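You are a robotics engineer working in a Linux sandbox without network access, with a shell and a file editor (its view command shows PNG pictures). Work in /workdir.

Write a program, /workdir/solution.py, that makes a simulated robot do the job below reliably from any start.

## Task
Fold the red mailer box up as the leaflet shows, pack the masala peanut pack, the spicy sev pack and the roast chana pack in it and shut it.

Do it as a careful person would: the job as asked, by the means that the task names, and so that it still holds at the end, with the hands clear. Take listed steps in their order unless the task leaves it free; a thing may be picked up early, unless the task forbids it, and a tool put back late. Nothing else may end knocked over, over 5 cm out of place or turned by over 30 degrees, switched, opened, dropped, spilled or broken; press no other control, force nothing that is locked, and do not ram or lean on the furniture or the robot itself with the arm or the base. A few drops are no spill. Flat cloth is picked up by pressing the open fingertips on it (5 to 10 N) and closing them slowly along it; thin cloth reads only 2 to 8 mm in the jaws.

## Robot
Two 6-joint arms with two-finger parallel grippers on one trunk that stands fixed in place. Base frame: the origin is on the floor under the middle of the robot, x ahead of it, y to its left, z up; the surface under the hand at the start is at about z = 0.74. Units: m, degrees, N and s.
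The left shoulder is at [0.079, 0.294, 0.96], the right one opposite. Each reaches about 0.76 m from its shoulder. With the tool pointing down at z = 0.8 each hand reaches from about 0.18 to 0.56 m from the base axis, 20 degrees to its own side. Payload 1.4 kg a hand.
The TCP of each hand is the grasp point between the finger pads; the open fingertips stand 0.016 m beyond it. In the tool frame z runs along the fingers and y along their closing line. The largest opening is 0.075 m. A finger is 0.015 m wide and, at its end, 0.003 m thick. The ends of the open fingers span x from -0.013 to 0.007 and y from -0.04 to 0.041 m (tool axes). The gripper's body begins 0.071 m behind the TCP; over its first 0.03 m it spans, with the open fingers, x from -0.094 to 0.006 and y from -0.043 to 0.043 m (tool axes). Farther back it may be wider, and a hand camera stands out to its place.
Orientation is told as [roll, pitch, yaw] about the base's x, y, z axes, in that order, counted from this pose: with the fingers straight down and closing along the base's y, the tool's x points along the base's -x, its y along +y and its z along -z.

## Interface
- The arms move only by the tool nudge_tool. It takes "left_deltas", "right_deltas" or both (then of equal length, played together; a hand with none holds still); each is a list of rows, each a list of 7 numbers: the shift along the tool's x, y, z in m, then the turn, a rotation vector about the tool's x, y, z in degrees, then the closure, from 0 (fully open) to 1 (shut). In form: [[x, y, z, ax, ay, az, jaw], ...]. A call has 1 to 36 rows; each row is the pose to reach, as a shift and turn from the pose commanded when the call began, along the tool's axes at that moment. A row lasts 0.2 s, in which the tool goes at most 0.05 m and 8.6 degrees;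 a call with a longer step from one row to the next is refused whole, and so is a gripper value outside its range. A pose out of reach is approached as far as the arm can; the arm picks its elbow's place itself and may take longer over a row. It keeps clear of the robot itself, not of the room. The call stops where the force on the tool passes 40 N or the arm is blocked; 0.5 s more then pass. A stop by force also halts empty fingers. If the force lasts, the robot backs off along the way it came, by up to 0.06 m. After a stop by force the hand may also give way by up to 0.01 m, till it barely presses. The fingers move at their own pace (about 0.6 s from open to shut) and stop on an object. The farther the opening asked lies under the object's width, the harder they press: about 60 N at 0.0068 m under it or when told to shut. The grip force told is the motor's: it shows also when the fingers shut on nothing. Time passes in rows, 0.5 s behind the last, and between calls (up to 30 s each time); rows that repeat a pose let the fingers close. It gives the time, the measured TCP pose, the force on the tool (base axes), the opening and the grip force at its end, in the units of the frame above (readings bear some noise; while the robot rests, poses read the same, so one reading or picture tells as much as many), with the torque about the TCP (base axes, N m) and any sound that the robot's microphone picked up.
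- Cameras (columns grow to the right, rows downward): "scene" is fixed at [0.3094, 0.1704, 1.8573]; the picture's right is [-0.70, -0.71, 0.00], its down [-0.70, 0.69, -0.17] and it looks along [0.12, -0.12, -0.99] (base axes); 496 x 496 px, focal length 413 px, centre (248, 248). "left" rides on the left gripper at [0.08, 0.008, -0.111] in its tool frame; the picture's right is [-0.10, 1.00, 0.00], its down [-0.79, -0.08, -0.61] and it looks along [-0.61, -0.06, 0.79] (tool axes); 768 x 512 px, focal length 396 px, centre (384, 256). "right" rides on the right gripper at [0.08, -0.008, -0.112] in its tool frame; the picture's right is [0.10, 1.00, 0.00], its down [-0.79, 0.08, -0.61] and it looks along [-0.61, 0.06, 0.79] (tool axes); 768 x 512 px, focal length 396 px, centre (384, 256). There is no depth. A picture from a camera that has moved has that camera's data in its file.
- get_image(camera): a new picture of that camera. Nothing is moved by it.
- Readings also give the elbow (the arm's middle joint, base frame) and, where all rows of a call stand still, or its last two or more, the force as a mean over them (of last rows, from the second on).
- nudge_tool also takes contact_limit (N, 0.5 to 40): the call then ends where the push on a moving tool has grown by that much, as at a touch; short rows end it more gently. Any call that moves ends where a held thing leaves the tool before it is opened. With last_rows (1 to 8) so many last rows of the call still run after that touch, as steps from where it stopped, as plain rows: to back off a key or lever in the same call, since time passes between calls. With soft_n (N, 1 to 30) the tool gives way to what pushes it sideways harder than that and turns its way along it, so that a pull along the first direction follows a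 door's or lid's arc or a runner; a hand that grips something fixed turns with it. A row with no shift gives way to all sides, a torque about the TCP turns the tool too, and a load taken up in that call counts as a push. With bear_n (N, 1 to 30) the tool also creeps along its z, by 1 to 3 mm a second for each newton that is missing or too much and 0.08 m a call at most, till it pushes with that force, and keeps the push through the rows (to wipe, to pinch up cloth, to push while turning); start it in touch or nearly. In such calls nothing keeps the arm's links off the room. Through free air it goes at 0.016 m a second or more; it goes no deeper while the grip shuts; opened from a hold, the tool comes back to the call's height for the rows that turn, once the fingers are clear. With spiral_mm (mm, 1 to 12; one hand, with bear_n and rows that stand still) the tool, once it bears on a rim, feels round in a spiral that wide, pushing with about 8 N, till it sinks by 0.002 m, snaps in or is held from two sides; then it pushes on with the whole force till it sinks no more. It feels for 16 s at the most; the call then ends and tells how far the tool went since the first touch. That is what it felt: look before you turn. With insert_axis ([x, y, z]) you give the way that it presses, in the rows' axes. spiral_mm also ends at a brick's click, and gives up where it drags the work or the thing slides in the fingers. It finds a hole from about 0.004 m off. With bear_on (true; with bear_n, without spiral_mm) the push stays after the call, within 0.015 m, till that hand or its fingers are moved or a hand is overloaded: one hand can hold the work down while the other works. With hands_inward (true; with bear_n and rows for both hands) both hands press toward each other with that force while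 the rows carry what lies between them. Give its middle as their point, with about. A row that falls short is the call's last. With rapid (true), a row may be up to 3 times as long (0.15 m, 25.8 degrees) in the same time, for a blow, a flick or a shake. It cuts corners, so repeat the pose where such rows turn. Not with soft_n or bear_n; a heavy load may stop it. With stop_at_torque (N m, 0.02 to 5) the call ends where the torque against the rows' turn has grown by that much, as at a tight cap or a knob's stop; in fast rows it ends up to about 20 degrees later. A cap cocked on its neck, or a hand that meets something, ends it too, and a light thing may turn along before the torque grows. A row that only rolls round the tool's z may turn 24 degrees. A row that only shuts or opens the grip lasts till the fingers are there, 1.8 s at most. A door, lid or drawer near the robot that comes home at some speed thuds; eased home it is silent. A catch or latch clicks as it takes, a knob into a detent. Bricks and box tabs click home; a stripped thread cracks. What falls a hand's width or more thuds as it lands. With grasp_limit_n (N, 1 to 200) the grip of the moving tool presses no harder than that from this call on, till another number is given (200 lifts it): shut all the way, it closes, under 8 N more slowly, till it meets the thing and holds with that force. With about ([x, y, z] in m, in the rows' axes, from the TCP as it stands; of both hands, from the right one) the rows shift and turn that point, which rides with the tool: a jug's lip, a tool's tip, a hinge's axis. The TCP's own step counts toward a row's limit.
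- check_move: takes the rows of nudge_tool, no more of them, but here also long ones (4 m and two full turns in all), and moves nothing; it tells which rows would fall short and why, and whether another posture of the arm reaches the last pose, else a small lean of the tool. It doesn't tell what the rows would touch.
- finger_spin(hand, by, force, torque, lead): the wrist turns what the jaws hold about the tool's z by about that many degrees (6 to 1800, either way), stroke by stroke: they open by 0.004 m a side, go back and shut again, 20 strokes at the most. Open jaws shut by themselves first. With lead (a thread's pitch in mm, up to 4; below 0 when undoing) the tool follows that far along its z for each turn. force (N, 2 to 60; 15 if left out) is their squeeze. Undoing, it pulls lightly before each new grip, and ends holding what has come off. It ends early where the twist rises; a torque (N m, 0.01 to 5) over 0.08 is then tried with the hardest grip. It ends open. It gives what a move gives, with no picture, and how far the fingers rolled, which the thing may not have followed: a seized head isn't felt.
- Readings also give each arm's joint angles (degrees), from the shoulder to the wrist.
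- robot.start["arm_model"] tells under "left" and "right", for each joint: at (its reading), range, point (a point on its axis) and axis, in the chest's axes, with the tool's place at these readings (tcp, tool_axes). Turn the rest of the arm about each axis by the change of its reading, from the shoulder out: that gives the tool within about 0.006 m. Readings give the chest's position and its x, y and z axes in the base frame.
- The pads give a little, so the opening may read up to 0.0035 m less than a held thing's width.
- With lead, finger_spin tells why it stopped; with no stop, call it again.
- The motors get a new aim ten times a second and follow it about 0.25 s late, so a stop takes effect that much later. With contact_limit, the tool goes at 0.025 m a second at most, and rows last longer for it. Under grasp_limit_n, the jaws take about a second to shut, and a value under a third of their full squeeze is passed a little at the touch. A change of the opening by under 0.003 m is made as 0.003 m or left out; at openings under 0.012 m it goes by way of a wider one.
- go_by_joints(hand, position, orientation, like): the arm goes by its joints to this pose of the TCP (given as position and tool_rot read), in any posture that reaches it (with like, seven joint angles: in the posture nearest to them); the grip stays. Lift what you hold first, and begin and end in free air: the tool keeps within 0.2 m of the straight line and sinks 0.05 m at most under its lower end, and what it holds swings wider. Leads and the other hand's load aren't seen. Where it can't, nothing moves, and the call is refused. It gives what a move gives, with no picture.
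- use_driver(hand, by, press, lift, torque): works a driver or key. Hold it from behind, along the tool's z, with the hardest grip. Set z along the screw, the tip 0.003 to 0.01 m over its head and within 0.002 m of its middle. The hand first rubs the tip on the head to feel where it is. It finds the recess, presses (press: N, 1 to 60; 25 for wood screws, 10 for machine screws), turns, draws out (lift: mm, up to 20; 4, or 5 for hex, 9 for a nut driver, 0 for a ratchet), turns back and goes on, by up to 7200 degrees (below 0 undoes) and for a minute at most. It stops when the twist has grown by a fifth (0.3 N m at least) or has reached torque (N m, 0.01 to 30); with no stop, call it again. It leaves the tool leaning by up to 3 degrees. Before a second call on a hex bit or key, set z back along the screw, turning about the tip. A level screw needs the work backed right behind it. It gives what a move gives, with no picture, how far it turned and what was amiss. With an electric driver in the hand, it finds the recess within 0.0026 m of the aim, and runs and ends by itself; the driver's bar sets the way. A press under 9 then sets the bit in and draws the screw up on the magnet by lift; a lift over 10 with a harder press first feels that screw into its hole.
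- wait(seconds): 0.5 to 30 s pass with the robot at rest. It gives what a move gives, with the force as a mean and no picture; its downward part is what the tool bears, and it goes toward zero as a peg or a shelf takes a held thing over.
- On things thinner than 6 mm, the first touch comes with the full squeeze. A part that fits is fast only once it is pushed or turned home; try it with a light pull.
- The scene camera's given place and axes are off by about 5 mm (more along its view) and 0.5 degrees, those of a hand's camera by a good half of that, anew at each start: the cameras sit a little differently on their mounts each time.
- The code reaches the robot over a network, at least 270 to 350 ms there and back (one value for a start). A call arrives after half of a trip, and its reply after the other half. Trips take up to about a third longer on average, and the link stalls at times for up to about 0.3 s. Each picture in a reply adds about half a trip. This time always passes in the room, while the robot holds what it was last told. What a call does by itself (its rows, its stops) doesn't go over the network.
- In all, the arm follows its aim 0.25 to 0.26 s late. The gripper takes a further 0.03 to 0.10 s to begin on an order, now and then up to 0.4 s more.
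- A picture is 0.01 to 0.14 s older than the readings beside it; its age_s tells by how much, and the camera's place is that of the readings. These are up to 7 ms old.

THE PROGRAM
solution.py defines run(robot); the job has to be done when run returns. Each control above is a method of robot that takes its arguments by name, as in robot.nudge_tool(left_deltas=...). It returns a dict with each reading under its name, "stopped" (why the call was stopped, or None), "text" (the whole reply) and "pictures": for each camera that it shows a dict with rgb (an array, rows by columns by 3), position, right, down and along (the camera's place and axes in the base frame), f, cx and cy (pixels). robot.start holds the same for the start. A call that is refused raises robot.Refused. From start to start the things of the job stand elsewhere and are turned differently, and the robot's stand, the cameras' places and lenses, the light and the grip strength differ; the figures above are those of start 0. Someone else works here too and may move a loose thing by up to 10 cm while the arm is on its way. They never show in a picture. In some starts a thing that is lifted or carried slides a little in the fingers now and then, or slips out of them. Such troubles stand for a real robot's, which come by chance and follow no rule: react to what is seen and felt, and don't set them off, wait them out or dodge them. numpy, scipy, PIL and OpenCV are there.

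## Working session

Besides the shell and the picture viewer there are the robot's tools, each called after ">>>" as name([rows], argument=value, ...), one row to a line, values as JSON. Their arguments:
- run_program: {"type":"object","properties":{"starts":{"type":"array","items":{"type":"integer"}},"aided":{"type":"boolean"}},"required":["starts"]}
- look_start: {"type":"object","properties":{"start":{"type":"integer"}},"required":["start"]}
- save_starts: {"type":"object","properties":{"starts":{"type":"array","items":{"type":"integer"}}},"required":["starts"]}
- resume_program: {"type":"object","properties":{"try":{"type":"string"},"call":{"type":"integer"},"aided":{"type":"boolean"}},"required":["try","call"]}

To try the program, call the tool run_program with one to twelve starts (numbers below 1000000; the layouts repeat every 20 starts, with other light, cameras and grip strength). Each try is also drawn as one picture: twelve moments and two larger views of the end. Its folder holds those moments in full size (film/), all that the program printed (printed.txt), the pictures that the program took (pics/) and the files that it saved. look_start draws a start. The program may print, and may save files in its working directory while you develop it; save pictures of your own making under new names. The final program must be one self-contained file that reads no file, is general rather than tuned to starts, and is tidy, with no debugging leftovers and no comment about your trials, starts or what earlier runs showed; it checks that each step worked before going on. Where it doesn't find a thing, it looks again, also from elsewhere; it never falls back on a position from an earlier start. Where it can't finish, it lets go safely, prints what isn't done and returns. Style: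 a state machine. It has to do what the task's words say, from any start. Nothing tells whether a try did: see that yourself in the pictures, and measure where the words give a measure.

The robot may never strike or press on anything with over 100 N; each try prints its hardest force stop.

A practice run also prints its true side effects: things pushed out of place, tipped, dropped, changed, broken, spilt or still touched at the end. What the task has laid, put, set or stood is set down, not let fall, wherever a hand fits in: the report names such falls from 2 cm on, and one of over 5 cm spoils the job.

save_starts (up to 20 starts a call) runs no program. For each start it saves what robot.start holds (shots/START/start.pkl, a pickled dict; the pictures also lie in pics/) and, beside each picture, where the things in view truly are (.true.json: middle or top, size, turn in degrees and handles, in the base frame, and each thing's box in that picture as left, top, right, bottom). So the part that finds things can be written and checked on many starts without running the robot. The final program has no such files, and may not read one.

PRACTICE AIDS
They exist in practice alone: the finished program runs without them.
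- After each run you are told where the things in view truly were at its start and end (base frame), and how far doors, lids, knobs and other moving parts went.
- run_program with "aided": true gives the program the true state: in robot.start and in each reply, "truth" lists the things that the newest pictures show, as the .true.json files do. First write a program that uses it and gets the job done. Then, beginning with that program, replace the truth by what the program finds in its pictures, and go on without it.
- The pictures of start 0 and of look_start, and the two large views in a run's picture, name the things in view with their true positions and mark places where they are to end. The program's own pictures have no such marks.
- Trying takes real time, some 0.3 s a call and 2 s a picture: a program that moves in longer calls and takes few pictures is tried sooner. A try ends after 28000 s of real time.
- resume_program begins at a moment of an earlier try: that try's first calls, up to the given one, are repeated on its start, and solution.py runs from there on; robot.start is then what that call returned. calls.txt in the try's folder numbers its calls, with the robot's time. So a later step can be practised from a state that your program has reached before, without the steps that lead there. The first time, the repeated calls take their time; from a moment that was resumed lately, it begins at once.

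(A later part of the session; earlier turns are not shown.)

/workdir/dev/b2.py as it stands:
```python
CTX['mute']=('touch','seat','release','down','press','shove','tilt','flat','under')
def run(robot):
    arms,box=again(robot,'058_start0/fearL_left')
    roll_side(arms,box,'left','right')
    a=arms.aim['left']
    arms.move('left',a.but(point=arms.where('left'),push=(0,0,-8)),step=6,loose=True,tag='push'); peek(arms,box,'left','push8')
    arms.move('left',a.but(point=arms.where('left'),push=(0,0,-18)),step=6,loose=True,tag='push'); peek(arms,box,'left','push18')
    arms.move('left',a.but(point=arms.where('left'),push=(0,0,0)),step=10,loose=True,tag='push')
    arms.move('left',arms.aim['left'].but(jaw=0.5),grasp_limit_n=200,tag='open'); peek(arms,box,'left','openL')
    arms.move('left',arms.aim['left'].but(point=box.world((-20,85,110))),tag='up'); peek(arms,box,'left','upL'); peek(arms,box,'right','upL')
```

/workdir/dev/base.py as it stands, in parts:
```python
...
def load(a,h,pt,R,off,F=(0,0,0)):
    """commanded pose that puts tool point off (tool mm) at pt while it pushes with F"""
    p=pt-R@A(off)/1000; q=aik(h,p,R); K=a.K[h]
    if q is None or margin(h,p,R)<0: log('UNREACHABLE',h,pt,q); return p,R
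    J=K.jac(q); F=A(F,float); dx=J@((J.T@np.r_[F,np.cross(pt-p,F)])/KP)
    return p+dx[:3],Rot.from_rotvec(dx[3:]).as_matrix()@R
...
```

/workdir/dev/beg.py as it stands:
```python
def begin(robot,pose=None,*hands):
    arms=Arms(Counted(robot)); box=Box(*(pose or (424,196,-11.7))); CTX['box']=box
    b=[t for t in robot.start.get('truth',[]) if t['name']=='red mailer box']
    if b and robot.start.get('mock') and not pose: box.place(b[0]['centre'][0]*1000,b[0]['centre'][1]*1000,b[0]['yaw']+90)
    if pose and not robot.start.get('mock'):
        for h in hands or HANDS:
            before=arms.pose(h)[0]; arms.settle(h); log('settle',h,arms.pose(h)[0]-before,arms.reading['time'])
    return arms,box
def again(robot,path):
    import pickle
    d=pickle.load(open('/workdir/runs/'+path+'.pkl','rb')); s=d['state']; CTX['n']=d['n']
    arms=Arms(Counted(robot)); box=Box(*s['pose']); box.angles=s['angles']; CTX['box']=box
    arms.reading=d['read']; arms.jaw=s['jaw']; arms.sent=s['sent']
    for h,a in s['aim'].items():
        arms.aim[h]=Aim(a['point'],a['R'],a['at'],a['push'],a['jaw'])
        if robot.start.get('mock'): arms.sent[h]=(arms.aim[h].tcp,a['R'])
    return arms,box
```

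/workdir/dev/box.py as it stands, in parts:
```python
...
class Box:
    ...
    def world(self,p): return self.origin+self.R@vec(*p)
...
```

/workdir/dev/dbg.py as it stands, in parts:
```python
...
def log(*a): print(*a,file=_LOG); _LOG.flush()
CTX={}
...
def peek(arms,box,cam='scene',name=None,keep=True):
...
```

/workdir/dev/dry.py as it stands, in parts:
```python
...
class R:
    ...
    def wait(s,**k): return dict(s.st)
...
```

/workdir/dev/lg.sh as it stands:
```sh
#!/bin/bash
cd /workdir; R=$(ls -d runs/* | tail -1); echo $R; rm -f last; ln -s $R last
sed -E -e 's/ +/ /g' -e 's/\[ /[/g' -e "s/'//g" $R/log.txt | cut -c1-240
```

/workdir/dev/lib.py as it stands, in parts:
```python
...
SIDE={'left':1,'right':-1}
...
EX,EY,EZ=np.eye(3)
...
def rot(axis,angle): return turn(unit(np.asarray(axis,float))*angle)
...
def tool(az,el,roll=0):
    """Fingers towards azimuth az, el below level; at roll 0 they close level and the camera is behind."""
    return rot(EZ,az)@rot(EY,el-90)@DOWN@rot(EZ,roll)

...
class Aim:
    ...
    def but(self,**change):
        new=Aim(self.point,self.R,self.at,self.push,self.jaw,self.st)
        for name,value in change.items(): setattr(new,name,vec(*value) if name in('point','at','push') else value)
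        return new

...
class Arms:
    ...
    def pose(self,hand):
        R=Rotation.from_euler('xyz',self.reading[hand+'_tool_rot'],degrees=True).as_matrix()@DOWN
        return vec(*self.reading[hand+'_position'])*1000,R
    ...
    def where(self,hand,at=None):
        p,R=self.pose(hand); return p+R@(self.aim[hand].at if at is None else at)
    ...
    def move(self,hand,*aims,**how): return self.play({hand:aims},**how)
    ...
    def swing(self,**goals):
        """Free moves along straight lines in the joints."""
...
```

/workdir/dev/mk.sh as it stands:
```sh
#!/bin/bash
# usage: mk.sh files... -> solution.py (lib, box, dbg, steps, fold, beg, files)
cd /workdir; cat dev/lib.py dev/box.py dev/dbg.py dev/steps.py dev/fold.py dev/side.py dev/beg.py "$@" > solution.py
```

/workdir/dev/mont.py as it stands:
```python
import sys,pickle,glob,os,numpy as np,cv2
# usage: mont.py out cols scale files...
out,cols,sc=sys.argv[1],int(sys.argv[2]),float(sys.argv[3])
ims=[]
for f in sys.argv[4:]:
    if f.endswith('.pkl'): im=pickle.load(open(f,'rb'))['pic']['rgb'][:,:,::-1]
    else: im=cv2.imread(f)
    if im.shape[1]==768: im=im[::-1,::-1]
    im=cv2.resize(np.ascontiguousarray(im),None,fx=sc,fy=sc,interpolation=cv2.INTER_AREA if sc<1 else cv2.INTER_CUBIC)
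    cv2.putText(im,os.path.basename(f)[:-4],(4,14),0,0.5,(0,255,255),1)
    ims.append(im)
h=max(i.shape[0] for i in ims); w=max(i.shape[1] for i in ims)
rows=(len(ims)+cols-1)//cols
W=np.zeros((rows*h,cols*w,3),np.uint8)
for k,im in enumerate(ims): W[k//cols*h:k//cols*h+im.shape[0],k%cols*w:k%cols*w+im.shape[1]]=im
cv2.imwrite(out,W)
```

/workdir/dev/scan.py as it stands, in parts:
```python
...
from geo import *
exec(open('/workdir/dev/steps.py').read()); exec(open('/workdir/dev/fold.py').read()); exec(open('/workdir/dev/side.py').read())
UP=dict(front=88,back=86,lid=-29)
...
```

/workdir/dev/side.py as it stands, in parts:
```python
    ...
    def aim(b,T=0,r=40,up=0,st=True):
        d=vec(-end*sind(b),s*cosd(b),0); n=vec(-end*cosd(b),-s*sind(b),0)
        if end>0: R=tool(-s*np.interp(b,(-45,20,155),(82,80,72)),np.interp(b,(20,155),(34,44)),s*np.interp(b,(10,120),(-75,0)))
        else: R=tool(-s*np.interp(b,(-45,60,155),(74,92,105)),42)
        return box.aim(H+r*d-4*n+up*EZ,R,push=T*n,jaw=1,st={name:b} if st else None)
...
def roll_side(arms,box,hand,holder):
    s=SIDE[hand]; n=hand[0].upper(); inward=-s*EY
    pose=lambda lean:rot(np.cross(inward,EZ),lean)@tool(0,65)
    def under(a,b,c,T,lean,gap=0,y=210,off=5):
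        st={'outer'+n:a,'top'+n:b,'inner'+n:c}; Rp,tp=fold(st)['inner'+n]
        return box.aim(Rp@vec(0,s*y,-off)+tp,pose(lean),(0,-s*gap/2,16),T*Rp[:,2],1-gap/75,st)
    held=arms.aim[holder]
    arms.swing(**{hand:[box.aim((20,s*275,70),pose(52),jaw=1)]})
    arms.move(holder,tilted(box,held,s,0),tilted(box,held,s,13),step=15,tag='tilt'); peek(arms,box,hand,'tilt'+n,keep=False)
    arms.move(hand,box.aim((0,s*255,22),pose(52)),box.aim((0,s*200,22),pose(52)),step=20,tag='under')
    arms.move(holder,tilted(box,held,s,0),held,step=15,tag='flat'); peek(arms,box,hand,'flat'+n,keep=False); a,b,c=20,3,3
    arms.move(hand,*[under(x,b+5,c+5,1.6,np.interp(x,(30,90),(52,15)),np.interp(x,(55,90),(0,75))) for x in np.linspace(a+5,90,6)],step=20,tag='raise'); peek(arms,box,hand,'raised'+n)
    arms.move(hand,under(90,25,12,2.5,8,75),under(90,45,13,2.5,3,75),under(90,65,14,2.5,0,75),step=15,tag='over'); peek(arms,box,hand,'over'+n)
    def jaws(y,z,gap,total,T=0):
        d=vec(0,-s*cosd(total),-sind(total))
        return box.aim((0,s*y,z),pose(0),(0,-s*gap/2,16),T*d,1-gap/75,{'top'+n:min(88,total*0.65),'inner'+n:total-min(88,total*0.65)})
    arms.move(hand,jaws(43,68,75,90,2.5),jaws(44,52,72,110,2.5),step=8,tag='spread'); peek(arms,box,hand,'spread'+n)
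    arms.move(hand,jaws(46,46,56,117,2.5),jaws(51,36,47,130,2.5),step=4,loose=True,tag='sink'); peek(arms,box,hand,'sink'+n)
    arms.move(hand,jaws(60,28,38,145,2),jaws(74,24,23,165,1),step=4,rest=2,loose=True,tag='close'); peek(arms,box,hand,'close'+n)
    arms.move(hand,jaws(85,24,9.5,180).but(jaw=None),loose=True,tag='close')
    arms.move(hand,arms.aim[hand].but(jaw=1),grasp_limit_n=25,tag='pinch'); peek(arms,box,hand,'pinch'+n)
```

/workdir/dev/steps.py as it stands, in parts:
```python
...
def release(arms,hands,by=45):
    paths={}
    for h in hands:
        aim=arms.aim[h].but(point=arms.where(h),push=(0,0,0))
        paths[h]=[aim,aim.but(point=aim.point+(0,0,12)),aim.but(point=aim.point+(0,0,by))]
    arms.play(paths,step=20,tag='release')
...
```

```bash
cd /workdir; dev/lg.sh | tail -n +9; python3 dev/mont.py /tmp/m.png 2 0.8 last/upL_left.pkl last/upL_right.pkl
```

```text
 SEE spreadL #124 {topL: 69.5, innerL: 49.3, outerL: 90.2, fearL: 95.6, bearL: 95.9, fearR: -28.3, front: 79.5, outerR: 0.7, back: 79.1, topR: 1.3} ([0.403, 0.173, 0.741], 17.0, 0)
t243 sink l at[-0.2 55. 37.1] e[-0.2 4. 1.1] F[0.7 0.5 -4.2] w46.7
 SEE sinkL #126 {innerL: 73.6, outerL: 88.1, topL: 67.1, fearL: 89.1, bearL: 89.0, fearR: -28.3, front: 79.5, outerR: 0.7, back: 79.2, topR: 1.3} ([0.403, 0.173, 0.741], 17.0, 0)
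t246 close l at[1.2 72.4 30.1] e[1.2 -1.6 6.1] F[0. 0. 0.] w22.1
 {stopped: stopped in row 6 (left hand): the held thing left the tool; the commanded pose is now the measured one, stopped in row 6 (left hand): the held thing left the tool; the commanded pose is now the measured one}
 SEE closeL #128 {innerL: 102.7, outerL: 89.2, topL: 60.7, fearL: 89.3, bearL: 89.3, fearR: -28.3, front: 79.7, outerR: 0.7, back: 79.7, topR: 1.3} ([0.403, 0.173, 0.742], 17.0, 0)
t247 close l at[2. 79.9 27.8] e[2. -5.1 3.8] F[1.3 0.2 -3.3] w21.7
t249 pinch l at[2.3 83.1 27.6] e[2.3 -1.9 3.6] F[1.1 -0.2 -3.2] w12.8
 SEE pinchL #131 {innerL: 114.6, outerL: 89.9, topL: 60.2, fearL: 89.8, bearL: 89.8, fearR: -28.3, front: 80.2, outerR: 0.7, back: 80.3, topR: 1.3} ([0.403, 0.173, 0.742], 17.0, 0)
t251 push l at[0.7 85. 26.2] e[-1.6 1.9 -1.4] F[-0.1 -0.2 -7.5] w8.4
 SEE push8 #133 {innerL: 120.0, outerL: 90.4, topL: 59.6, fearL: 89.9, bearL: 89.9, fearR: -28.3, front: 80.7, outerR: 0.7, back: 80.9, topR: 1.3} ([0.403, 0.173, 0.742], 17.0, 0)
t254 push l at[-2.9 86. 24.5] e[-3.5 1. -1.7] F[0.3 -0. -18.1] w8.4
 SEE push18 #135 {innerL: 120.1, outerL: 90.4, topL: 59.5, fearL: 89.9, bearL: 89.9, fearR: -28.3, front: 80.8, outerR: 0.7, back: 81.0, topR: 1.3} ([0.403, 0.173, 0.742], 17.0, 0)
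t256 push l at[1.2 85.2 27.7] e[4.1 -0.9 3.1] F[0.5 -0.4 -2.4] w8.4
t258 open l at[1.3 84.3 27. ] e[4.2 -1.8 2.5] F[-0.2 0.1 -0.8] w37.5
 SEE openL #138 {outerL: 89.3, innerL: 108.0, topL: 52.8, fearL: 89.4, bearL: 89.4, fearR: -28.3, front: 80.1, outerR: 0.6, back: 81.0, topR: 1.3} ([0.403, 0.173, 0.742], 17.0, 0)
t260 up l at[-21.8 86.6 106.5] e[-1.8 1.6 -3.5] F[-0.8 0.1 2.5] w37.4
 SEE upL #140 {innerL: 71.4, fearR: -28.3, front: 79.8, topL: 36.7, fearL: 84.4, outerL: 51.1, bearL: 87.1, outerR: 0.6, topR: 1.3, back: 80.8} ([0.4, 0.175, 0.742], 17.0, 0)
 SEE upL #141 {innerL: 71.4, fearR: -28.3, front: 79.8, topL: 36.7, fearL: 84.4, outerL: 51.1, bearL: 87.1, outerR: 0.6, topR: 1.3, back: 80.8} ([0.4, 0.175, 0.742], 17.0, 0)
```

View /tmp/m.png

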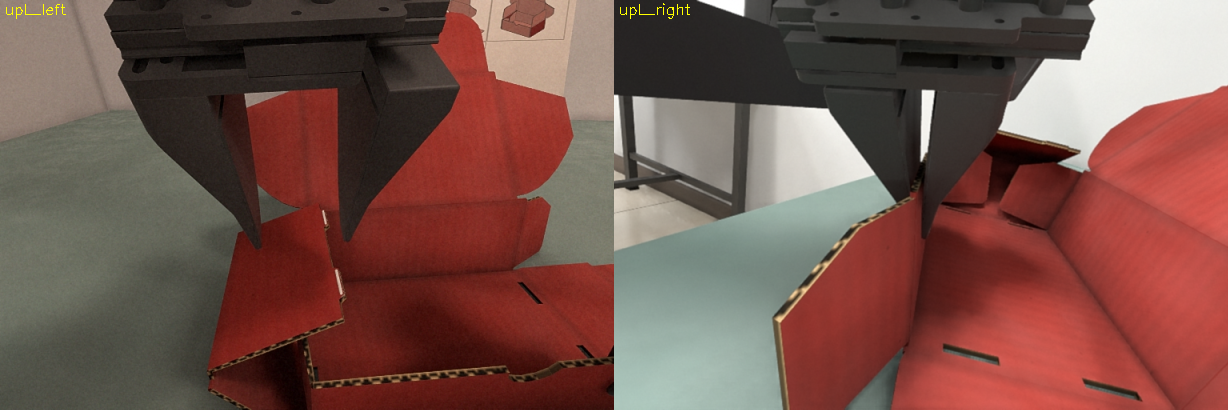

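```bash
cd /workdir
python3 - <<'E'
s=open('/workdir/dev/side.py').read()
s=s.replace("pose=lambda lean:rot(np.cross(inward,EZ),lean)@tool(0,65)","pose=lambda lean,el=65:rot(np.cross(inward,EZ),lean)@tool(0,el)")
s=s.replace("box.aim((0,s*y,z),pose(0),","box.aim((np.interp(total,(90,130),(10,22)),s*y,z),pose(0,np.interp(total,(90,130),(60,50))),")
s=s.replace("grasp_limit_n=25,tag='pinch'); peek(arms,box,hand,'pinch'+n)","grasp_limit_n=10,tag='pinch'); peek(arms,box,hand,'pinch'+n)")
s=s.replace("jaws(74,24,23,165,1)","jaws(74,22,23,165,1)").replace("jaws(85,24,9.5,180)","jaws(85,21,9.5,180)")
open('/workdir/dev/side.py','w').write(s)
s=open('/workdir/dev/b2.py').read()
s=s.replace("point=arms.where('left'),push=(0,0,-8)","point=arms.where('left')-(0,0,6),push=(0,0,-12)").replace("push=(0,0,-18)","push=(0,0,-24)")
open('/workdir/dev/b2.py','w').write(s)
E
dev/mk.sh dev/b2.py; python3 dev/dry.py 0 | sed 's/r.f..-front:0//; s/r.f46-fearR:7//' | tail -11
```

```text
0 over  
0 spread  
0 sink  l.f46-outerL:3 l.f23-bearL:4 l.f50-topL:5 
0 close  l.f54-fearL:1 l.f66-outerL:2 l.f31-bearL:3 l.f66-topL:4 l.body-topL:7
0 close  l.f58-fearL:5 l.body-topL:6 l.f66-innerL:7 l.f66-outerL:7 
0 pinch l.f27-bearL:0 l.f54-fearL:0 l.f62-innerL:0 l.f62-outerL:0 l.f66-topL:0 
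0 push l.body-topL:0 l.f31-bearL:0 l.f66-fearL:0 l.f70-innerL:0 l.f70-outerL:0 l.f74-topL:0
0 push l.body-topL:0 l.f31-bearL:0 l.f66-fearL:0 l.f70-innerL:0 l.f70-outerL:0 l.f74-topL:0
0 push l.body-topL:0 l.f31-bearL:0 l.f66-fearL:0 l.f70-innerL:0 l.f70-outerL:0 l.f74-topL:0
0 open l.body-topL:0  l.body-innerL:2 l.body-outerL:2 l.body-fearL:5 
0 up  
```

>>> resume_program(try="058_start0", call=112, aided=true)

```text
start 0: the program crashed; ended at 255 s after 22 calls; force stops 0; side effects: gift front is still touched; gift left side is still touched; gift left inner is still touched; gift left roll is still touched; picture: runs/061_start0/film.png
truly, at the start (base frame, m): red mailer box middle [0.424, 0.196, 0.741], turned -102.0 degrees; masala peanut pack middle [0.352, -0.226, 0.757], turned -77.0 degrees; red mailer box inside top [0.427, 0.195, 0.743], turned -102.0 degrees; spicy sev pack middle [0.426, -0.205, 0.757], turned -74.0 degrees; roast chana pack middle [0.499, -0.184, 0.757], turned -71.0 degrees; red mailer box front wall middle [0.337, 0.214, 0.741], turned to 0.0 degrees (shut 90.0, open 0.0); red mailer box right front ear middle [0.314, 0.101, 0.741], turned to -0.0 degrees (shut 90.0, open 0.0); red mailer box right outer wall middle [0.398, 0.072, 0.741], turned to -0.0 degrees (shut 90.0, open 0.0); red mailer box left front ear middle [0.361, 0.326, 0.741], turned to -0.0 degrees (shut 90.0, open 0.0); red mailer box right wall top middle [0.391, 0.037, 0.741], turned to 0.0 degrees (shut 90.0, open 0.0); red mailer box back wall middle [0.511, 0.178, 0.741], turned to -0.0 degrees (shut 90.0, open 0.0); red mailer box left outer wall middle [0.449, 0.319, 0.741], turned to -0.0 degrees (shut 90.0, open 0.0);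 red mailer box right back ear middle [0.486, 0.065, 0.741], turned to 0.0 degrees (shut 90.0, open 0.0); red mailer box right inner wall middle [0.384, 0.003, 0.741], turned to 0.0 degrees (shut 90.0, open 0.0); red mailer box left wall top middle [0.456, 0.354, 0.741], turned to 0.0 degrees (shut 90.0, open 0.0); red mailer box left back ear middle [0.533, 0.291, 0.741], turned to 0.0 degrees (shut 90.0, open 0.0)
truly, at the end (base frame, m): red mailer box middle [0.403, 0.173, 0.742], turned -73.0 degrees; masala peanut pack middle [0.352, -0.226, 0.757], turned -77.0 degrees; red mailer box inside top [0.406, 0.174, 0.743], turned -73.0 degrees; spicy sev pack middle [0.426, -0.205, 0.757], turned -74.0 degrees; roast chana pack middle [0.499, -0.184, 0.757], turned -71.0 degrees; red mailer box left outer wall middle [0.376, 0.262, 0.774], turned to 90.4 degrees (shut 90.0, open 0.0); red mailer box left inner wall middle [0.378, 0.256, 0.778], turned to 119.6 degrees (shut 90.0, open 0.0); red mailer box left back ear middle [0.412, 0.269, 0.776], turned to 89.9 degrees (shut 90.0, open 0.0); red mailer box left wall top middle [0.377, 0.259, 0.808], turned to 60.0 degrees (shut 90.0, open 0.0); red mailer box left front ear middle [0.342, 0.248, 0.776], turned to 90.0 degrees (shut 90.0, open 0.0); red mailer box right front ear middle [0.365, 0.044, 0.77], turned to -28.3 degrees (shut 90.0, open 0.0); red mailer box front wall middle [0.344, 0.155, 0.773], turned to 80.8 degrees (shut 90.0, open 0.0); red mailer box back wall middle [0.462, 0.19, 0.774], turned to 81.0 degrees (shut 90.0, open 0.0); red mailer box right outer wall middle [0.439, 0.052, 0.742], turned to 0.6 degrees (shut 90.0, open 0.0); red mailer box left lid wing middle [0.469, 0.303,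 0.849], turned to 0.0 degrees (shut 90.0, open 0.0); red mailer box right wall top middle [0.449, 0.018, 0.742], turned to 1.3 degrees (shut 90.0, open 0.0)
truly, parts that move: red mailer box front wall turns from 90 (shut) to 0 (open) degrees: 0 at the start, 0 to 80.8 on the way, 80.8 at the end; red mailer box right front ear turns from 90 (shut) to 0 (open) degrees: -0 at the start, -28.3 to -0 on the way, -28.3 at the end; red mailer box right outer wall turns from 90 (shut) to 0 (open) degrees: -0 at the start, -0 to 5.8 on the way, 0.6 at the end; red mailer box left front ear turns from 90 (shut) to 0 (open) degrees: -0 at the start, -0 to 99.3 on the way, 90 at the end; red mailer box right wall top turns from 90 (shut) to 0 (open) degrees: 0 at the start, 0 to 2.7 on the way, 1.3 at the end; red mailer box back wall turns from 90 (shut) to 0 (open) degrees: -0 at the start, -0 to 81 on the way, 81 at the end; red mailer box left outer wall turns from 90 (shut) to 0 (open) degrees: -0 at the start, -0 to 91.9 on the way, 90.4 at the end; red mailer box right back ear turns from 90 (shut) to 0 (open) degrees: 0 at the start, -33.1 to 0 on the way, -31.1 at the end
Traceback (most recent call last):
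  File "solution.py", line 473, in run
    arms.move('left',a.but(point=arms.where('left'),push=(0,0,-24)),step=6,loose=True,tag='push'); peek(arms,box,'left','push18')
    ~~~~~~~~~^^^^^^^^^^^^^^^^^^^^^^^^^^^^^^^^^^^^^^^^^^^^^^^^^^^^^^^^^^^^^^^^^^^^^^^^^^^^^^^^^^^^
  File "solution.py", line 107, in move
    def move(self,hand,*aims,**how): return self.play({hand:aims},**how)
                                            ~~~~~~~~~^^^^^^^^^^^^^^^^^^^
  File "solution.py", line 136, in play
    elif reply['stopped'] or short: raise Trouble(reply['stopped'] or '; '.join(f'{k}: {reply[k]}' for k in short))
                                    ^^^^^^^^^^^^^^^^^^^^^^^^^^^^^^^^^^^^^^^^^^^^^^^^^^^^^^^^^^^^^^^^^^^^^^^^^^^^^^^
<run_path>.Trouble: left hand out of reach, approached as far as the arm can: row 7 (row 7: the arm would meet the robot's body; short by 0.007 m and 1.0 degrees)
```

```bash
cd /workdir; dev/lg.sh | tail -n +8 | sed -E 's/(fearR|outerR|topR|bearR): [-0-9.]+,? ?//g'
```

```text
t240 spread l at[6.6 47.9 47.3] e[-9.4 3.9 -4.7] F[2. 0.1 -4. ] w71.9
 SEE spreadL #124 {topL: 68.2, innerL: 59.0, outerL: 88.1, fearL: 89.9, bearL: 90.1, front: 79.2, back: 79.0, } ([0.403, 0.173, 0.741], 17.0, 0)
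t243 sink l at[17.2 56.1 32.5] e[-4.8 5.1 -3.5] F[0.8 1.1 -2.1] w47.3
 SEE sinkL #126 {innerL: 80.9, outerL: 88.3, topL: 64.9, bearL: 89.1, fearL: 89.1, front: 79.2, back: 79.1, } ([0.403, 0.173, 0.741], 17.0, 0)
t246 close l at[19.8 73.2 27.1] e[-2.2 -0.8 5.1] F[7.1 -0.7 -11.3] w21.6
 SEE closeL #128 {innerL: 106.0, outerL: 89.3, bearL: 89.4, topL: 59.3, fearL: 89.4, front: 79.5, back: 79.6, } ([0.403, 0.173, 0.741], 17.0, 0)
t247 close l at[21.4 80.2 25.6] e[-0.6 -4.8 4.6] F[5.2 -0.4 -7.9] w21.3
t249 pinch l at[21.7 81.7 25.3] e[-0.3 -3.3 4.3] F[4.5 -0.4 -6.7] w16.4
 SEE pinchL #131 {innerL: 112.3, outerL: 89.7, bearL: 89.4, topL: 58.6, fearL: 89.5, front: 80.0, back: 80.2, } ([0.403, 0.173, 0.742], 16.0, 0)
t252 push l at[16.3 84.2 17.4] e[-4. 2.1 -1.9] F[1.1 -0.2 -13.2] w9.3
 SEE push8 #133 {outerL: 90.4, innerL: 120.1, bearL: 89.9, topL: 59.4, fearL: 89.9, front: 80.7, back: 80.8, } ([0.403, 0.173, 0.741], 16.0, 0)
t255 push l at[10.9 86.5 12.1] e[-5.4 2.3 -5.3] F[0. 0. 0.] w9.2
 {left hand out of reach, approached as far as the arm can: "row 7 (row 7: the arm would meet the robots body; short by 0.007 m and 1.0 degrees)"}
```

```bash
cd /workdir; python3 - <<'E'
s=open('/workdir/dev/side.py').read()
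s=s.replace("box.aim((np.interp(total,(90,130),(10,22)),s*y,z),pose(0,np.interp(total,(90,130),(60,50))),","box.aim((8,s*y,z),pose(0),")
a=s.index("    arms.move(hand,jaws(85,21,9.5,180)")
s=s[:a]+'''    arms.move(hand,jaws(80,20,16,175),loose=True,rest=2,tag='close'); peek(arms,box,hand,'c16'+n)
    arms.move(hand,jaws(83,18,12.5,178),loose=True,rest=2,tag='close'); peek(arms,box,hand,'c12'+n)
    arms.move(hand,jaws(85,14,9,180),loose=True,rest=2,tag='close'); peek(arms,box,hand,'c9'+n)
def upright(arms,box,hand):
    s=SIDE[hand]; R=tool(-s*82,34,-s*75); at=lambda X,Y,Z=36,T=0:box.aim((X,s*Y,Z),R,push=(-T,0,0),jaw=1)
    arms.swing(**{hand:[at(40,190,70),at(90,150,45)]})
    arms.move(hand,at(85,76),at(60,76,T=3),step=20,rest=1,tag='nudge'); peek(arms,box,hand,'nudged',keep=False)
    arms.move(hand,at(80,76),at(85,150,45),at(40,190,70),step=20,tag='out'); peek(arms,box,hand,'upright')
'''
open('/workdir/dev/side.py','w').write(s)
E
cat > dev/b2.py <<'E'
CTX['mute']=('touch','seat','release','down','press','shove','tilt','flat','under','out','raise','over')
def run(robot):
    arms,box=again(robot,'058_start0/fearL_left')
    upright(arms,box,'left')
    a=arms.aim['right']; h=box.world((-56.4,0,1.35)); Q=rot(box.R@EY,10)
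    arms.move('right',a.but(point=h+Q@(a.point-h),R=Q@a.R),tag='turn'); peek(arms,box,'left')
    arms.robot.wait(seconds=15); peek(arms,box,'left')
    roll_side(arms,box,'left','right')
    arms.move('left',arms.aim['left'].but(jaw=0.4),grasp_limit_n=200,loose=True,tag='open'); peek(arms,box,'left','openL')
    arms.move('left',arms.aim['left'].but(point=box.world((-20,85,110))),tag='up'); peek(arms,box,'left','upL'); peek(arms,box,'right','upL')
E
dev/mk.sh dev/b2.py; python3 dev/dry.py 0 | sed 's/r.f..-front:0//; s/r.f46-fearR:7//' | head -5
```

```text
0 swing  
0 nudge  l.body-wingL:0 l.f66-wingL:0 l.f23-back:0 l.f27-bearL:0 
0 out l.body-wingL:0 l.f74-wingL:0  l.f23-back:0 l.f27-bearL:0 
0 turn 
0 swing  CHEST12
```

>>> resume_program(try="058_start0", call=112, aided=true)

```text
start 0: the program ran to its end; ended at 283 s after 36 calls; force stops 0; side effects: gift front is still touched; picture: runs/062_start0/film.png
truly, at the start (base frame, m): red mailer box middle [0.424, 0.196, 0.741], turned -102.0 degrees; masala peanut pack middle [0.352, -0.226, 0.757], turned -77.0 degrees; red mailer box inside top [0.427, 0.195, 0.743], turned -102.0 degrees; spicy sev pack middle [0.426, -0.205, 0.757], turned -74.0 degrees; roast chana pack middle [0.499, -0.184, 0.757], turned -71.0 degrees; red mailer box front wall middle [0.337, 0.214, 0.741], turned to 0.0 degrees (shut 90.0, open 0.0); red mailer box right front ear middle [0.314, 0.101, 0.741], turned to -0.0 degrees (shut 90.0, open 0.0); red mailer box right outer wall middle [0.398, 0.072, 0.741], turned to -0.0 degrees (shut 90.0, open 0.0); red mailer box left front ear middle [0.361, 0.326, 0.741], turned to -0.0 degrees (shut 90.0, open 0.0); red mailer box right wall top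 middle [0.391, 0.037, 0.741], turned to 0.0 degrees (shut 90.0, open 0.0); red mailer box back wall middle [0.511, 0.178, 0.741], turned to -0.0 degrees (shut 90.0, open 0.0); red mailer box left outer wall middle [0.449, 0.319, 0.741], turned to -0.0 degrees (shut 90.0, open 0.0); red mailer box right back ear middle [0.486, 0.065, 0.741], turned to 0.0 degrees (shut 90.0, open 0.0); red mailer box right inner wall middle [0.384, 0.003, 0.741], turned to 0.0 degrees (shut 90.0, open 0.0); red mailer box left wall top middle [0.456, 0.354, 0.741], turned to 0.0 degrees (shut 90.0, open 0.0); red mailer box left back ear middle [0.533, 0.291, 0.741], turned to 0.0 degrees (shut 90.0, open 0.0)
truly, at the end (base frame, m): red mailer box middle [0.412, 0.173, 0.742], turned -73.0 degrees; masala peanut pack middle [0.352, -0.226, 0.757], turned -77.0 degrees; red mailer box inside top [0.416, 0.174, 0.743], turned -73.0 degrees; spicy sev pack middle [0.426, -0.205, 0.757], turned -74.0 degrees; roast chana pack middle [0.499, -0.184, 0.757], turned -71.0 degrees; red mailer box right front ear middle [0.379, 0.045, 0.773], turned to -26.5 degrees (shut 90.0, open 0.0); red mailer box left wall top middle [0.385, 0.259, 0.808], turned to 69.5 degrees (shut 90.0, open 0.0); red mailer box front wall middle [0.357, 0.156, 0.774], turned to 87.6 degrees (shut 90.0, open 0.0); red mailer box left front ear middle [0.354, 0.249, 0.774], turned to 89.5 degrees (shut 90.0, open 0.0); red mailer box left inner wall middle [0.386, 0.255, 0.777], turned to 109.2 degrees (shut 90.0, open 0.0); red mailer box left outer wall middle [0.384, 0.262, 0.774], turned to 89.9 degrees (shut 90.0, open 0.0); red mailer box right outer wall middle [0.449, 0.053, 0.742], turned to 0.6 degrees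 (shut 90.0, open 0.0); red mailer box left back ear middle [0.417, 0.269, 0.774], turned to 89.5 degrees (shut 90.0, open 0.0); red mailer box left lid wing middle [0.469, 0.302, 0.852], turned to -1.4 degrees (shut 90.0, open 0.0); red mailer box right wall top middle [0.46, 0.018, 0.743], turned to 1.2 degrees (shut 90.0, open 0.0); red mailer box back wall middle [0.468, 0.19, 0.774], turned to 85.7 degrees (shut 90.0, open 0.0)
truly, parts that move: red mailer box front wall turns from 90 (shut) to 0 (open) degrees: 0 at the start, 0 to 89.2 on the way, 87.6 at the end; red mailer box right front ear turns from 90 (shut) to 0 (open) degrees: -0 at the start, -26.5 to -0 on the way, -26.5 at the end; red mailer box right outer wall turns from 90 (shut) to 0 (open) degrees: -0 at the start, -0 to 8.7 on the way, 0.6 at the end; red mailer box left front ear turns from 90 (shut) to 0 (open) degrees: -0 at the start, -0 to 90 on the way, 89.5 at the end; red mailer box right wall top turns from 90 (shut) to 0 (open) degrees: 0 at the start, 0 to 2.1 on the way, 1.2 at the end; red mailer box back wall turns from 90 (shut) to 0 (open) degrees: -0 at the start, -0 to 92.4 on the way, 85.7 at the end; red mailer box left outer wall turns from 90 (shut) to 0 (open) degrees: -0 at the start, -0 to 90.4 on the way, 89.9 at the end; red mailer box right back ear turns from 90 (shut) to 0 (open) degrees: 0 at the start, -33 to 0 on the way, -32.1 at the end
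```

```bash
cd /workdir; dev/lg.sh | sed -E 's/(fearR|outerR|topR|bearR|innerR): [-0-9.]+,? ?//g; s/\(\[0.*//'
```

```text
runs/062_start0
t226 nudge l at[63.7 83.2 39.5] e[3.7 7.2 3.5] F[-2.3 -5. -3.8] w0.0
 SEE nudged #115 {bearL: 87.0, front: 78.3, wingL: -1.1, fearL: 84.3, back: 92.4, lid: -30.7} 
 SEE upright #117 {front: 78.3, wingL: -1.4, bearL: 87.0, back: 85.4, fearL: 84.3} 
t231 turn r at[-61.7 -57. 33.7] e[-3. -3.3 -2.3] F[-0.1 0.1 -14.4] w2.4
 SEE #119 {front: 88.5, wingL: -1.4, bearL: 87.0, back: 85.4, fearL: 84.3} 
 SEE #121 {front: 88.5, wingL: -1.4, bearL: 87.0, back: 85.4, fearL: 84.3} 
 SEE tiltL #124 {front: 89.1, back: 85.1, fearL: 84.3} 
 SEE flatL #127 {innerL: 7.1, topL: 7.9, front: 88.9, outerL: 14.7, fearL: 84.3, bearL: 87.0, back: 84.8, } 
 SEE raisedL #129 {innerL: 7.3, front: 88.9, topL: 8.5, outerL: 90.4, fearL: 90.0, wingL: -1.4, bearL: 90.0, back: 84.8} 
 SEE overL #131 {topL: 63.6, innerL: 13.1, front: 88.9, outerL: 90.3, fearL: 89.9, bearL: 89.9, wingL: -1.4, back: 84.8, } 
t266 spread l at[2. 49.4 51.2] e[-6. 5.4 -0.8] F[1.6 -0.5 -5.2] w71.8
 SEE spreadL #133 {topL: 95.2, innerL: 22.0, outerL: 90.3, fearL: 89.9, bearL: 89.9, front: 88.9, back: 85.1, wingL: -1.4, } 
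t268 sink l at[6.4 54.4 36.1] e[-1.6 3.4 0.1] F[0.9 0.8 -3.6] w47.0
 SEE sinkL #135 {innerL: 39.3, topL: 98.1, outerL: 90.2, bearL: 89.8, fearL: 89.8, front: 88.9, back: 85.7, wingL: -1.4, } 
t271 close l at[8.9 70.6 30.2] e[0.9 -3.4 8.2] F[0. 0. 0.] w20.1
 {stopped: stopped in row 6 (left hand): the held thing left the tool; the commanded pose is now the measured one, stopped in row 6 (left hand): the held thing left the tool; the commanded pose is now the measured one}
 SEE closeL #137 {innerL: 74.4, outerL: 88.9, topL: 87.4, bearL: 89.4, fearL: 89.4, front: 89.1, back: 85.8, wingL: -1.4, } 
t273 close l at[9. 76.6 28.6] e[1. -3.4 8.6] F[3.3 -0.6 -8.6] w19.0
 SEE c16L #139 {innerL: 81.4, outerL: 89.3, topL: 84.8, bearL: 89.4, fearL: 89.5, front: 88.8, back: 85.8, wingL: -1.4, } 
t275 close l at[8.7 79. 28.4] e[0.7 -4. 10.4] F[4.1 -0.8 -10.7] w16.8
 SEE c12L #141 {innerL: 92.2, outerL: 90.2, topL: 76.8, bearL: 89.8, fearL: 89.8, front: 88.7, back: 85.7, wingL: -1.4, } 
t278 close l at[10.4 85.4 28.9] e[2.4 0.4 14.9] F[0. 0. 0.] w8.4
 {stopped: stopped in row 3 (left hand): the held thing left the tool; the commanded pose is now the measured one, stopped in row 3 (left hand): the held thing left the tool; the commanded pose is now the measured one}
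 SEE c9L #143 {innerL: 108.8, outerL: 89.9, topL: 71.3, bearL: 89.5, fearL: 89.5, front: 87.5, back: 85.7, wingL: -1.4, } 
t280 open l at[4.9 85. 14.1] e[0.1 0.1 0.1] F[0.2 -0.1 -0.2] w45.4
 SEE openL #145 {outerL: 89.9, innerL: 109.2, fearL: 89.5, bearL: 89.5, topL: 69.5, front: 87.6, back: 85.7, wingL: -1.4, } 
t282 up l at[-22.4 86.4 106.1] e[-2.4 1.4 -3.9] F[-0.7 0.3 2.7] w45.4
 SEE upL #147 {topL: 69.5, front: 87.6, fearL: 89.5, innerL: 109.2, outerL: 89.9, bearL: 89.5, wingL: -1.4, back: 85.7} 
 SEE upL #148 {topL: 69.5, front: 87.6, fearL: 89.5, innerL: 109.2, outerL: 89.9, bearL: 89.5, wingL: -1.4, back: 85.7} 
```

```bash
cd /workdir; python3 - <<'E'
import pickle,cv2,numpy as np
a=pickle.load(open('last/upL_left.pkl','rb'))['pic']['rgb'][::-1,::-1,::-1]; b=pickle.load(open('last/upL_right.pkl','rb'))['pic']['rgb'][::-1,::-1,::-1]
cv2.imwrite('/tmp/m.png',np.hstack([cv2.resize(a[230:490,260:520],None,fx=2,fy=2,interpolation=cv2.INTER_CUBIC),cv2.resize(b[150:330,380:560],(520,520),interpolation=cv2.INTER_CUBIC)]))
for n in ('c9L','openL'): print(pickle.load(open(f'last/{n}_left.pkl','rb'))['read']['text'][:200].replace('\n',' | '))
import glob
for f in sorted(glob.glob('last/*_left.pkl')):
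    t=pickle.load(open(f,'rb'))['read']['text']
    for l in t.split('\n'):
        if 'sound' in l or 'click' in l or 'heard' in l: print(f,l)
E
```

```text
time: 277.5 | left_position: [0.3861, 0.259, 0.7834] | left_tool_rot: [0.7, -25.8, 15.6] | left_wrist_force: [0.4, -0.6, 0.9] | left_mean force: [-6.94, -0.52, 16.27] | left_wrist_torque: [0.09, 0.03, -0.12] | le
time: 279.6 | left_position: [0.3841, 0.258, 0.7686] | left_tool_rot: [0.1, -24.9, 17.1] | left_wrist_force: [-0.2, 0.0, 1.0] | left_wrist_torque: [0.0, -0.03, 0.0] | left_grip_width: 0.0454 | left_grip_force: 0.
```

View /tmp/m.png

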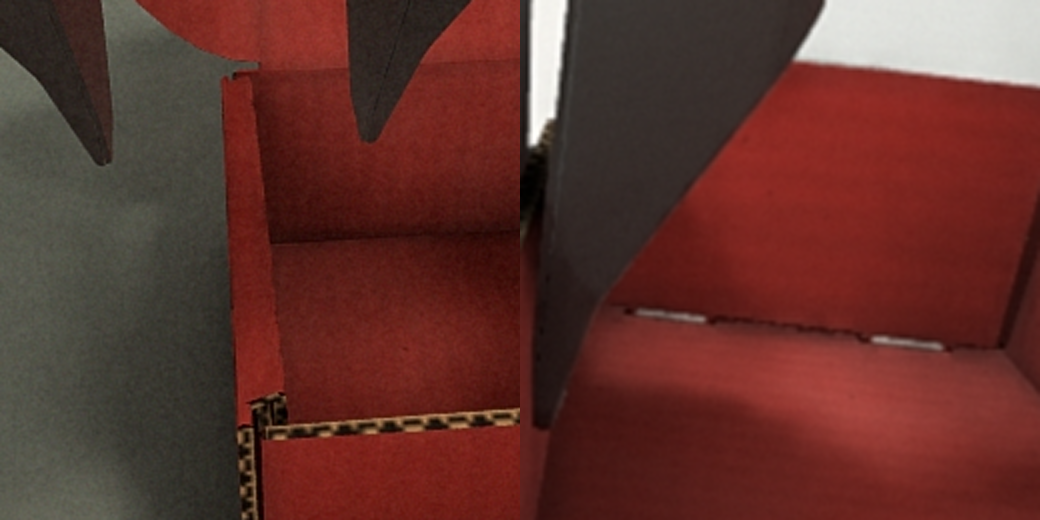

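```bash
cd /workdir
cat > dev/b2.py <<'E'
CTX['mute']=('touch','seat','release','down','shove','tilt','flat','under','out','raise','over')
def run(robot):
    arms,box=again(robot,'062_start0/upL_right')
    R=tool(0,75)
    arms.move('left',box.aim((0,89,100),R,jaw=1),box.aim((0,89,80),R),rest=2,tag='go')
    arms.move('left',box.aim((0,89,64),R,push=(0,0,-2),step=4),tag='go'); peek(arms,box,'right')
    for F in (6,12,20):
        arms.move('left',arms.aim['left'].but(point=arms.where('left'),push=(0,0,-F)),step=8,tag='push'); log(arms.reading['text'][-150:].replace('\\n','|')); peek(arms,box,'right')
    release(arms,['left']); peek(arms,box,'right','seated')
E
dev/mk.sh dev/b2.py
```

```text
(no output)
```

>>> resume_program(try="062_start0", call=148, aided=true)

```text
start 0: the program ran to its end; ended at 295 s after 11 calls; force stops 0; side effects: gift front is still touched; picture: runs/063_start0/film.png
truly, at the start (base frame, m): red mailer box middle [0.424, 0.196, 0.741], turned -102.0 degrees; masala peanut pack middle [0.352, -0.226, 0.757], turned -77.0 degrees; red mailer box inside top [0.427, 0.195, 0.743], turned -102.0 degrees; spicy sev pack middle [0.426, -0.205, 0.757], turned -74.0 degrees; roast chana pack middle [0.499, -0.184, 0.757], turned -71.0 degrees; red mailer box front wall middle [0.337, 0.214, 0.741], turned to 0.0 degrees (shut 90.0, open 0.0); red mailer box right front ear middle [0.314, 0.101, 0.741], turned to -0.0 degrees (shut 90.0, open 0.0); red mailer box right outer wall middle [0.398, 0.072, 0.741], turned to -0.0 degrees (shut 90.0, open 0.0); red mailer box left front ear middle [0.361, 0.326, 0.741], turned to -0.0 degrees (shut 90.0, open 0.0); red mailer box right wall top middle [0.391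, 0.037, 0.741], turned to 0.0 degrees (shut 90.0, open 0.0); red mailer box back wall middle [0.511, 0.178, 0.741], turned to -0.0 degrees (shut 90.0, open 0.0); red mailer box left outer wall middle [0.449, 0.319, 0.741], turned to -0.0 degrees (shut 90.0, open 0.0); red mailer box right back ear middle [0.486, 0.065, 0.741], turned to 0.0 degrees (shut 90.0, open 0.0); red mailer box right inner wall middle [0.384, 0.003, 0.741], turned to 0.0 degrees (shut 90.0, open 0.0); red mailer box left wall top middle [0.456, 0.354, 0.741], turned to 0.0 degrees (shut 90.0, open 0.0); red mailer box left back ear middle [0.533, 0.291, 0.741], turned to 0.0 degrees (shut 90.0, open 0.0)
truly, at the end (base frame, m): red mailer box middle [0.412, 0.173, 0.742], turned -73.0 degrees; masala peanut pack middle [0.352, -0.226, 0.757], turned -77.0 degrees; red mailer box inside top [0.415, 0.174, 0.743], turned -73.0 degrees; spicy sev pack middle [0.426, -0.205, 0.757], turned -74.0 degrees; roast chana pack middle [0.499, -0.184, 0.757], turned -71.0 degrees; red mailer box right front ear middle [0.379, 0.045, 0.772], turned to -26.5 degrees (shut 90.0, open 0.0); red mailer box left wall top middle [0.385, 0.259, 0.808], turned to 69.6 degrees (shut 90.0, open 0.0); red mailer box front wall middle [0.356, 0.156, 0.774], turned to 87.7 degrees (shut 90.0, open 0.0); red mailer box left inner wall middle [0.386, 0.255, 0.777], turned to 108.7 degrees (shut 90.0, open 0.0); red mailer box left outer wall middle [0.384, 0.262, 0.774], turned to 89.8 degrees (shut 90.0, open 0.0); red mailer box left front ear middle [0.354, 0.249, 0.774], turned to 89.5 degrees (shut 90.0, open 0.0); red mailer box left back ear middle [0.417, 0.269, 0.774], turned to 89.5 degrees (shut 90.0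, open 0.0); red mailer box right outer wall middle [0.449, 0.053, 0.742], turned to 0.6 degrees (shut 90.0, open 0.0); red mailer box left lid wing middle [0.469, 0.302, 0.852], turned to -1.4 degrees (shut 90.0, open 0.0); red mailer box right wall top middle [0.46, 0.018, 0.743], turned to 1.2 degrees (shut 90.0, open 0.0); red mailer box back wall middle [0.468, 0.19, 0.774], turned to 85.7 degrees (shut 90.0, open 0.0)
truly, parts that move: red mailer box front wall turns from 90 (shut) to 0 (open) degrees: 0 at the start, 0 to 89.2 on the way, 87.7 at the end; red mailer box right front ear turns from 90 (shut) to 0 (open) degrees: -0 at the start, -26.5 to -0 on the way, -26.5 at the end; red mailer box right outer wall turns from 90 (shut) to 0 (open) degrees: -0 at the start, -0 to 8.7 on the way, 0.6 at the end; red mailer box left front ear turns from 90 (shut) to 0 (open) degrees: -0 at the start, -0 to 90 on the way, 89.5 at the end; red mailer box right wall top turns from 90 (shut) to 0 (open) degrees: 0 at the start, 0 to 2.1 on the way, 1.2 at the end; red mailer box back wall turns from 90 (shut) to 0 (open) degrees: -0 at the start, -0 to 92.4 on the way, 85.7 at the end; red mailer box left outer wall turns from 90 (shut) to 0 (open) degrees: -0 at the start, -0 to 90.4 on the way, 89.8 at the end; red mailer box right back ear turns from 90 (shut) to 0 (open) degrees: 0 at the start, -33 to 0 on the way, -32.1 at the end
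```

```bash
cd /workdir; dev/lg.sh | sed -E 's/(fearR|outerR|topR|bearR|innerR): [-0-9.]+,? ?//g; s/\(\[0.*//' | grep -v '^\(right\|chest\|left\|.*elbow\)'
```

```text
runs/063_start0
t284 go l at[-0.3 89.1 79.8] e[-0.3 0.1 -0.2] F[-0.3 0.2 0.4] w0.0
t286 go l at[-1.8 88.5 71.5] e[-1.8 -0.5 7.5] F[1.5 -0.4 -7.9] w0.0
 SEE #151 {topL: 69.7, innerL: 108.9, outerL: 89.9, fearL: 89.5, front: 87.7, bearL: 89.5, wingL: -1.4, back: 85.7, } 
t288 push l at[-2.3 88.4 71.8] e[-0.5 -0.1 0.3] F[0.1 0.1 -6.2] w0.0
out the tools z of: [150.0, -90.0]
 SEE #153 {topL: 69.7, innerL: 108.9, outerL: 89.8, front: 87.7, fearL: 89.5, bearL: 89.5, wingL: -1.4, back: 85.7, } 
t290 push l at[-2.9 88.7 70.9] e[-0.6 0.3 -0.9] F[-0.1 0.1 -11.4] w0.0
out the tools z of: [150.0, -90.0]
 SEE #155 {topL: 69.8, innerL: 108.7, outerL: 89.8, fearL: 89.5, front: 87.7, bearL: 89.5, wingL: -1.4, back: 85.7, } 
t292 push l at[-4. 89.1 69.8] e[-1.1 0.4 -1.1] F[-0.1 0.1 -19.4] w0.0
the tools z of: [150.0, -90.0]
 SEE #157 {topL: 70.0, innerL: 108.5, outerL: 89.8, fearL: 89.5, front: 87.7, bearL: 89.5, wingL: -1.4, back: 85.7, } 
 SEE seated #159 {topL: 69.6, front: 87.7, innerL: 108.7, outerL: 89.8, fearL: 89.5, bearL: 89.5, wingL: -1.4, back: 85.7} 
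```

```bash
cd /workdir; python3 - <<'E'
s=open('/workdir/dev/side.py').read()
s=s.replace("def jaws(y,z,gap,total,T=0):","def jaws(y,z,gap,total,T=0,lean=0):").replace("box.aim((8,s*y,z),pose(0),","box.aim((8,s*y,z),pose(lean),")
a=s.index("    arms.move(hand,jaws(60,28,38,145,2)"); b=s.index("def upright")
s=s[:a]+'''    arms.move(hand,jaws(58,30,44,142,2,-5),jaws(68,26,38,157,1,-10),step=4,loose=True,tag='close'); peek(arms,box,hand,'close'+n)
    arms.move(hand,jaws(78,20,30,172,0,-13),step=4,loose=True,rest=2,tag='close'); peek(arms,box,hand,'c16'+n)
    arms.move(hand,jaws(85,18,21,180,0,-13).but(jaw=None),loose=True,tag='close')
    arms.move(hand,arms.aim[hand].but(jaw=1),grasp_limit_n=18,loose=True,tag='pinch'); peek(arms,box,hand,'pinch'+n)
'''+s[b:]
open('/workdir/dev/side.py','w').write(s)
E
cat > dev/b2.py <<'E'
CTX['mute']=('touch','seat','release','down','press','shove','tilt','flat','under','out','raise','over','spread','sink')
def run(robot):
    arms,box=again(robot,'062_start0/upright_left')
    a=arms.aim['right']; h=box.world((-56.4,0,1.35)); Q=rot(box.R@EY,10)
    arms.move('right',a.but(point=h+Q@(a.point-h),R=Q@a.R),tag='turn'); peek(arms,box,'left')
    roll_side(arms,box,'left','right')
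    arms.move('left',arms.aim['left'].but(jaw=0.4),grasp_limit_n=200,loose=True,tag='open'); peek(arms,box,'left','openL')
    arms.move('left',arms.aim['left'].but(point=box.world((-20,85,110))),tag='up'); peek(arms,box,'right','upL')
E
dev/mk.sh dev/b2.py; python3 dev/dry.py 0 | sed 's/r.f..-front:0//; s/r.f46-fearR:7//' | tail -7
```

```text
0 sink  l.f38-outerL:3 l.f38-topL:5 l.f31-fearL:6
0 close  l.f38-outerL:4 l.f42-topL:6 l.f35-fearL:6 l.f19-bearL:6
0 close  l.f50-outerL:3 l.f42-fearL:4 l.f50-topL:4 l.f27-bearL:6
0 close  l.f54-outerL:5 l.f46-fearL:5 l.f54-topL:6 l.f31-bearL:8
0 pinch l.f27-bearL:0 l.f50-outerL:0 l.f54-innerL:0 l.f54-topL:0  l.f42-fearL:0
0 open 
0 up 
```

>>> resume_program(try="062_start0", call=117, aided=true)

```text
start 0: the program ran to its end; ended at 263 s after 27 calls; force stops 0; side effects: gift front is still touched; picture: runs/064_start0/film.png
truly, at the start (base frame, m): red mailer box middle [0.424, 0.196, 0.741], turned -102.0 degrees; masala peanut pack middle [0.352, -0.226, 0.757], turned -77.0 degrees; red mailer box inside top [0.427, 0.195, 0.743], turned -102.0 degrees; spicy sev pack middle [0.426, -0.205, 0.757], turned -74.0 degrees; roast chana pack middle [0.499, -0.184, 0.757], turned -71.0 degrees; red mailer box front wall middle [0.337, 0.214, 0.741], turned to 0.0 degrees (shut 90.0, open 0.0); red mailer box right front ear middle [0.314, 0.101, 0.741], turned to -0.0 degrees (shut 90.0, open 0.0); red mailer box right outer wall middle [0.398, 0.072, 0.741], turned to -0.0 degrees (shut 90.0, open 0.0); red mailer box left front ear middle [0.361, 0.326, 0.741], turned to -0.0 degrees (shut 90.0, open 0.0); red mailer box right wall top middle [0.391, 0.037, 0.741], turned to 0.0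 degrees (shut 90.0, open 0.0); red mailer box back wall middle [0.511, 0.178, 0.741], turned to -0.0 degrees (shut 90.0, open 0.0); red mailer box left outer wall middle [0.449, 0.319, 0.741], turned to -0.0 degrees (shut 90.0, open 0.0); red mailer box right back ear middle [0.486, 0.065, 0.741], turned to 0.0 degrees (shut 90.0, open 0.0); red mailer box right inner wall middle [0.384, 0.003, 0.741], turned to 0.0 degrees (shut 90.0, open 0.0); red mailer box left wall top middle [0.456, 0.354, 0.741], turned to 0.0 degrees (shut 90.0, open 0.0); red mailer box left back ear middle [0.533, 0.291, 0.741], turned to 0.0 degrees (shut 90.0, open 0.0)
truly, at the end (base frame, m): red mailer box middle [0.404, 0.176, 0.742], turned -72.0 degrees; masala peanut pack middle [0.352, -0.226, 0.757], turned -77.0 degrees; red mailer box inside top [0.408, 0.177, 0.743], turned -72.0 degrees; spicy sev pack middle [0.426, -0.205, 0.757], turned -74.0 degrees; roast chana pack middle [0.499, -0.184, 0.757], turned -71.0 degrees; red mailer box left inner wall middle [0.372, 0.276, 0.817], turned to 37.6 degrees (shut 90.0, open 0.0); red mailer box right front ear middle [0.372, 0.048, 0.772], turned to -26.8 degrees (shut 90.0, open 0.0); red mailer box front wall middle [0.349, 0.159, 0.774], turned to 88.4 degrees (shut 90.0, open 0.0); red mailer box left wall top middle [0.364, 0.302, 0.796], turned to 56.3 degrees (shut 90.0, open 0.0); red mailer box left front ear middle [0.345, 0.254, 0.774], turned to 85.4 degrees (shut 90.0, open 0.0); red mailer box left outer wall middle [0.369, 0.284, 0.768], turned to 51.6 degrees (shut 90.0, open 0.0); red mailer box right outer wall middle [0.442, 0.056, 0.742], turned to 0.7 degrees (shut 90.0, open 0.0); red mailer box left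 back ear middle [0.408, 0.273, 0.775], turned to 87.1 degrees (shut 90.0, open 0.0); red mailer box left lid wing middle [0.46, 0.305, 0.852], turned to -1.4 degrees (shut 90.0, open 0.0); red mailer box right wall top middle [0.453, 0.022, 0.742], turned to 1.2 degrees (shut 90.0, open 0.0); red mailer box back wall middle [0.46, 0.194, 0.774], turned to 85.6 degrees (shut 90.0, open 0.0)
truly, parts that move: red mailer box front wall turns from 90 (shut) to 0 (open) degrees: 0 at the start, 0 to 88.6 on the way, 88.4 at the end; red mailer box right front ear turns from 90 (shut) to 0 (open) degrees: -0 at the start, -26.8 to -0 on the way, -26.8 at the end; red mailer box right outer wall turns from 90 (shut) to 0 (open) degrees: -0 at the start, -0 to 8.6 on the way, 0.7 at the end; red mailer box left front ear turns from 90 (shut) to 0 (open) degrees: -0 at the start, -0 to 93.8 on the way, 85.4 at the end; red mailer box right wall top turns from 90 (shut) to 0 (open) degrees: 0 at the start, 0 to 2.2 on the way, 1.2 at the end; red mailer box back wall turns from 90 (shut) to 0 (open) degrees: -0 at the start, -0 to 92.4 on the way, 85.6 at the end; red mailer box left outer wall turns from 90 (shut) to 0 (open) degrees: -0 at the start, -0 to 90.5 on the way, 51.6 at the end; red mailer box right back ear turns from 90 (shut) to 0 (open) degrees: 0 at the start, -33 to 0 on the way, -31.8 at the end
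```

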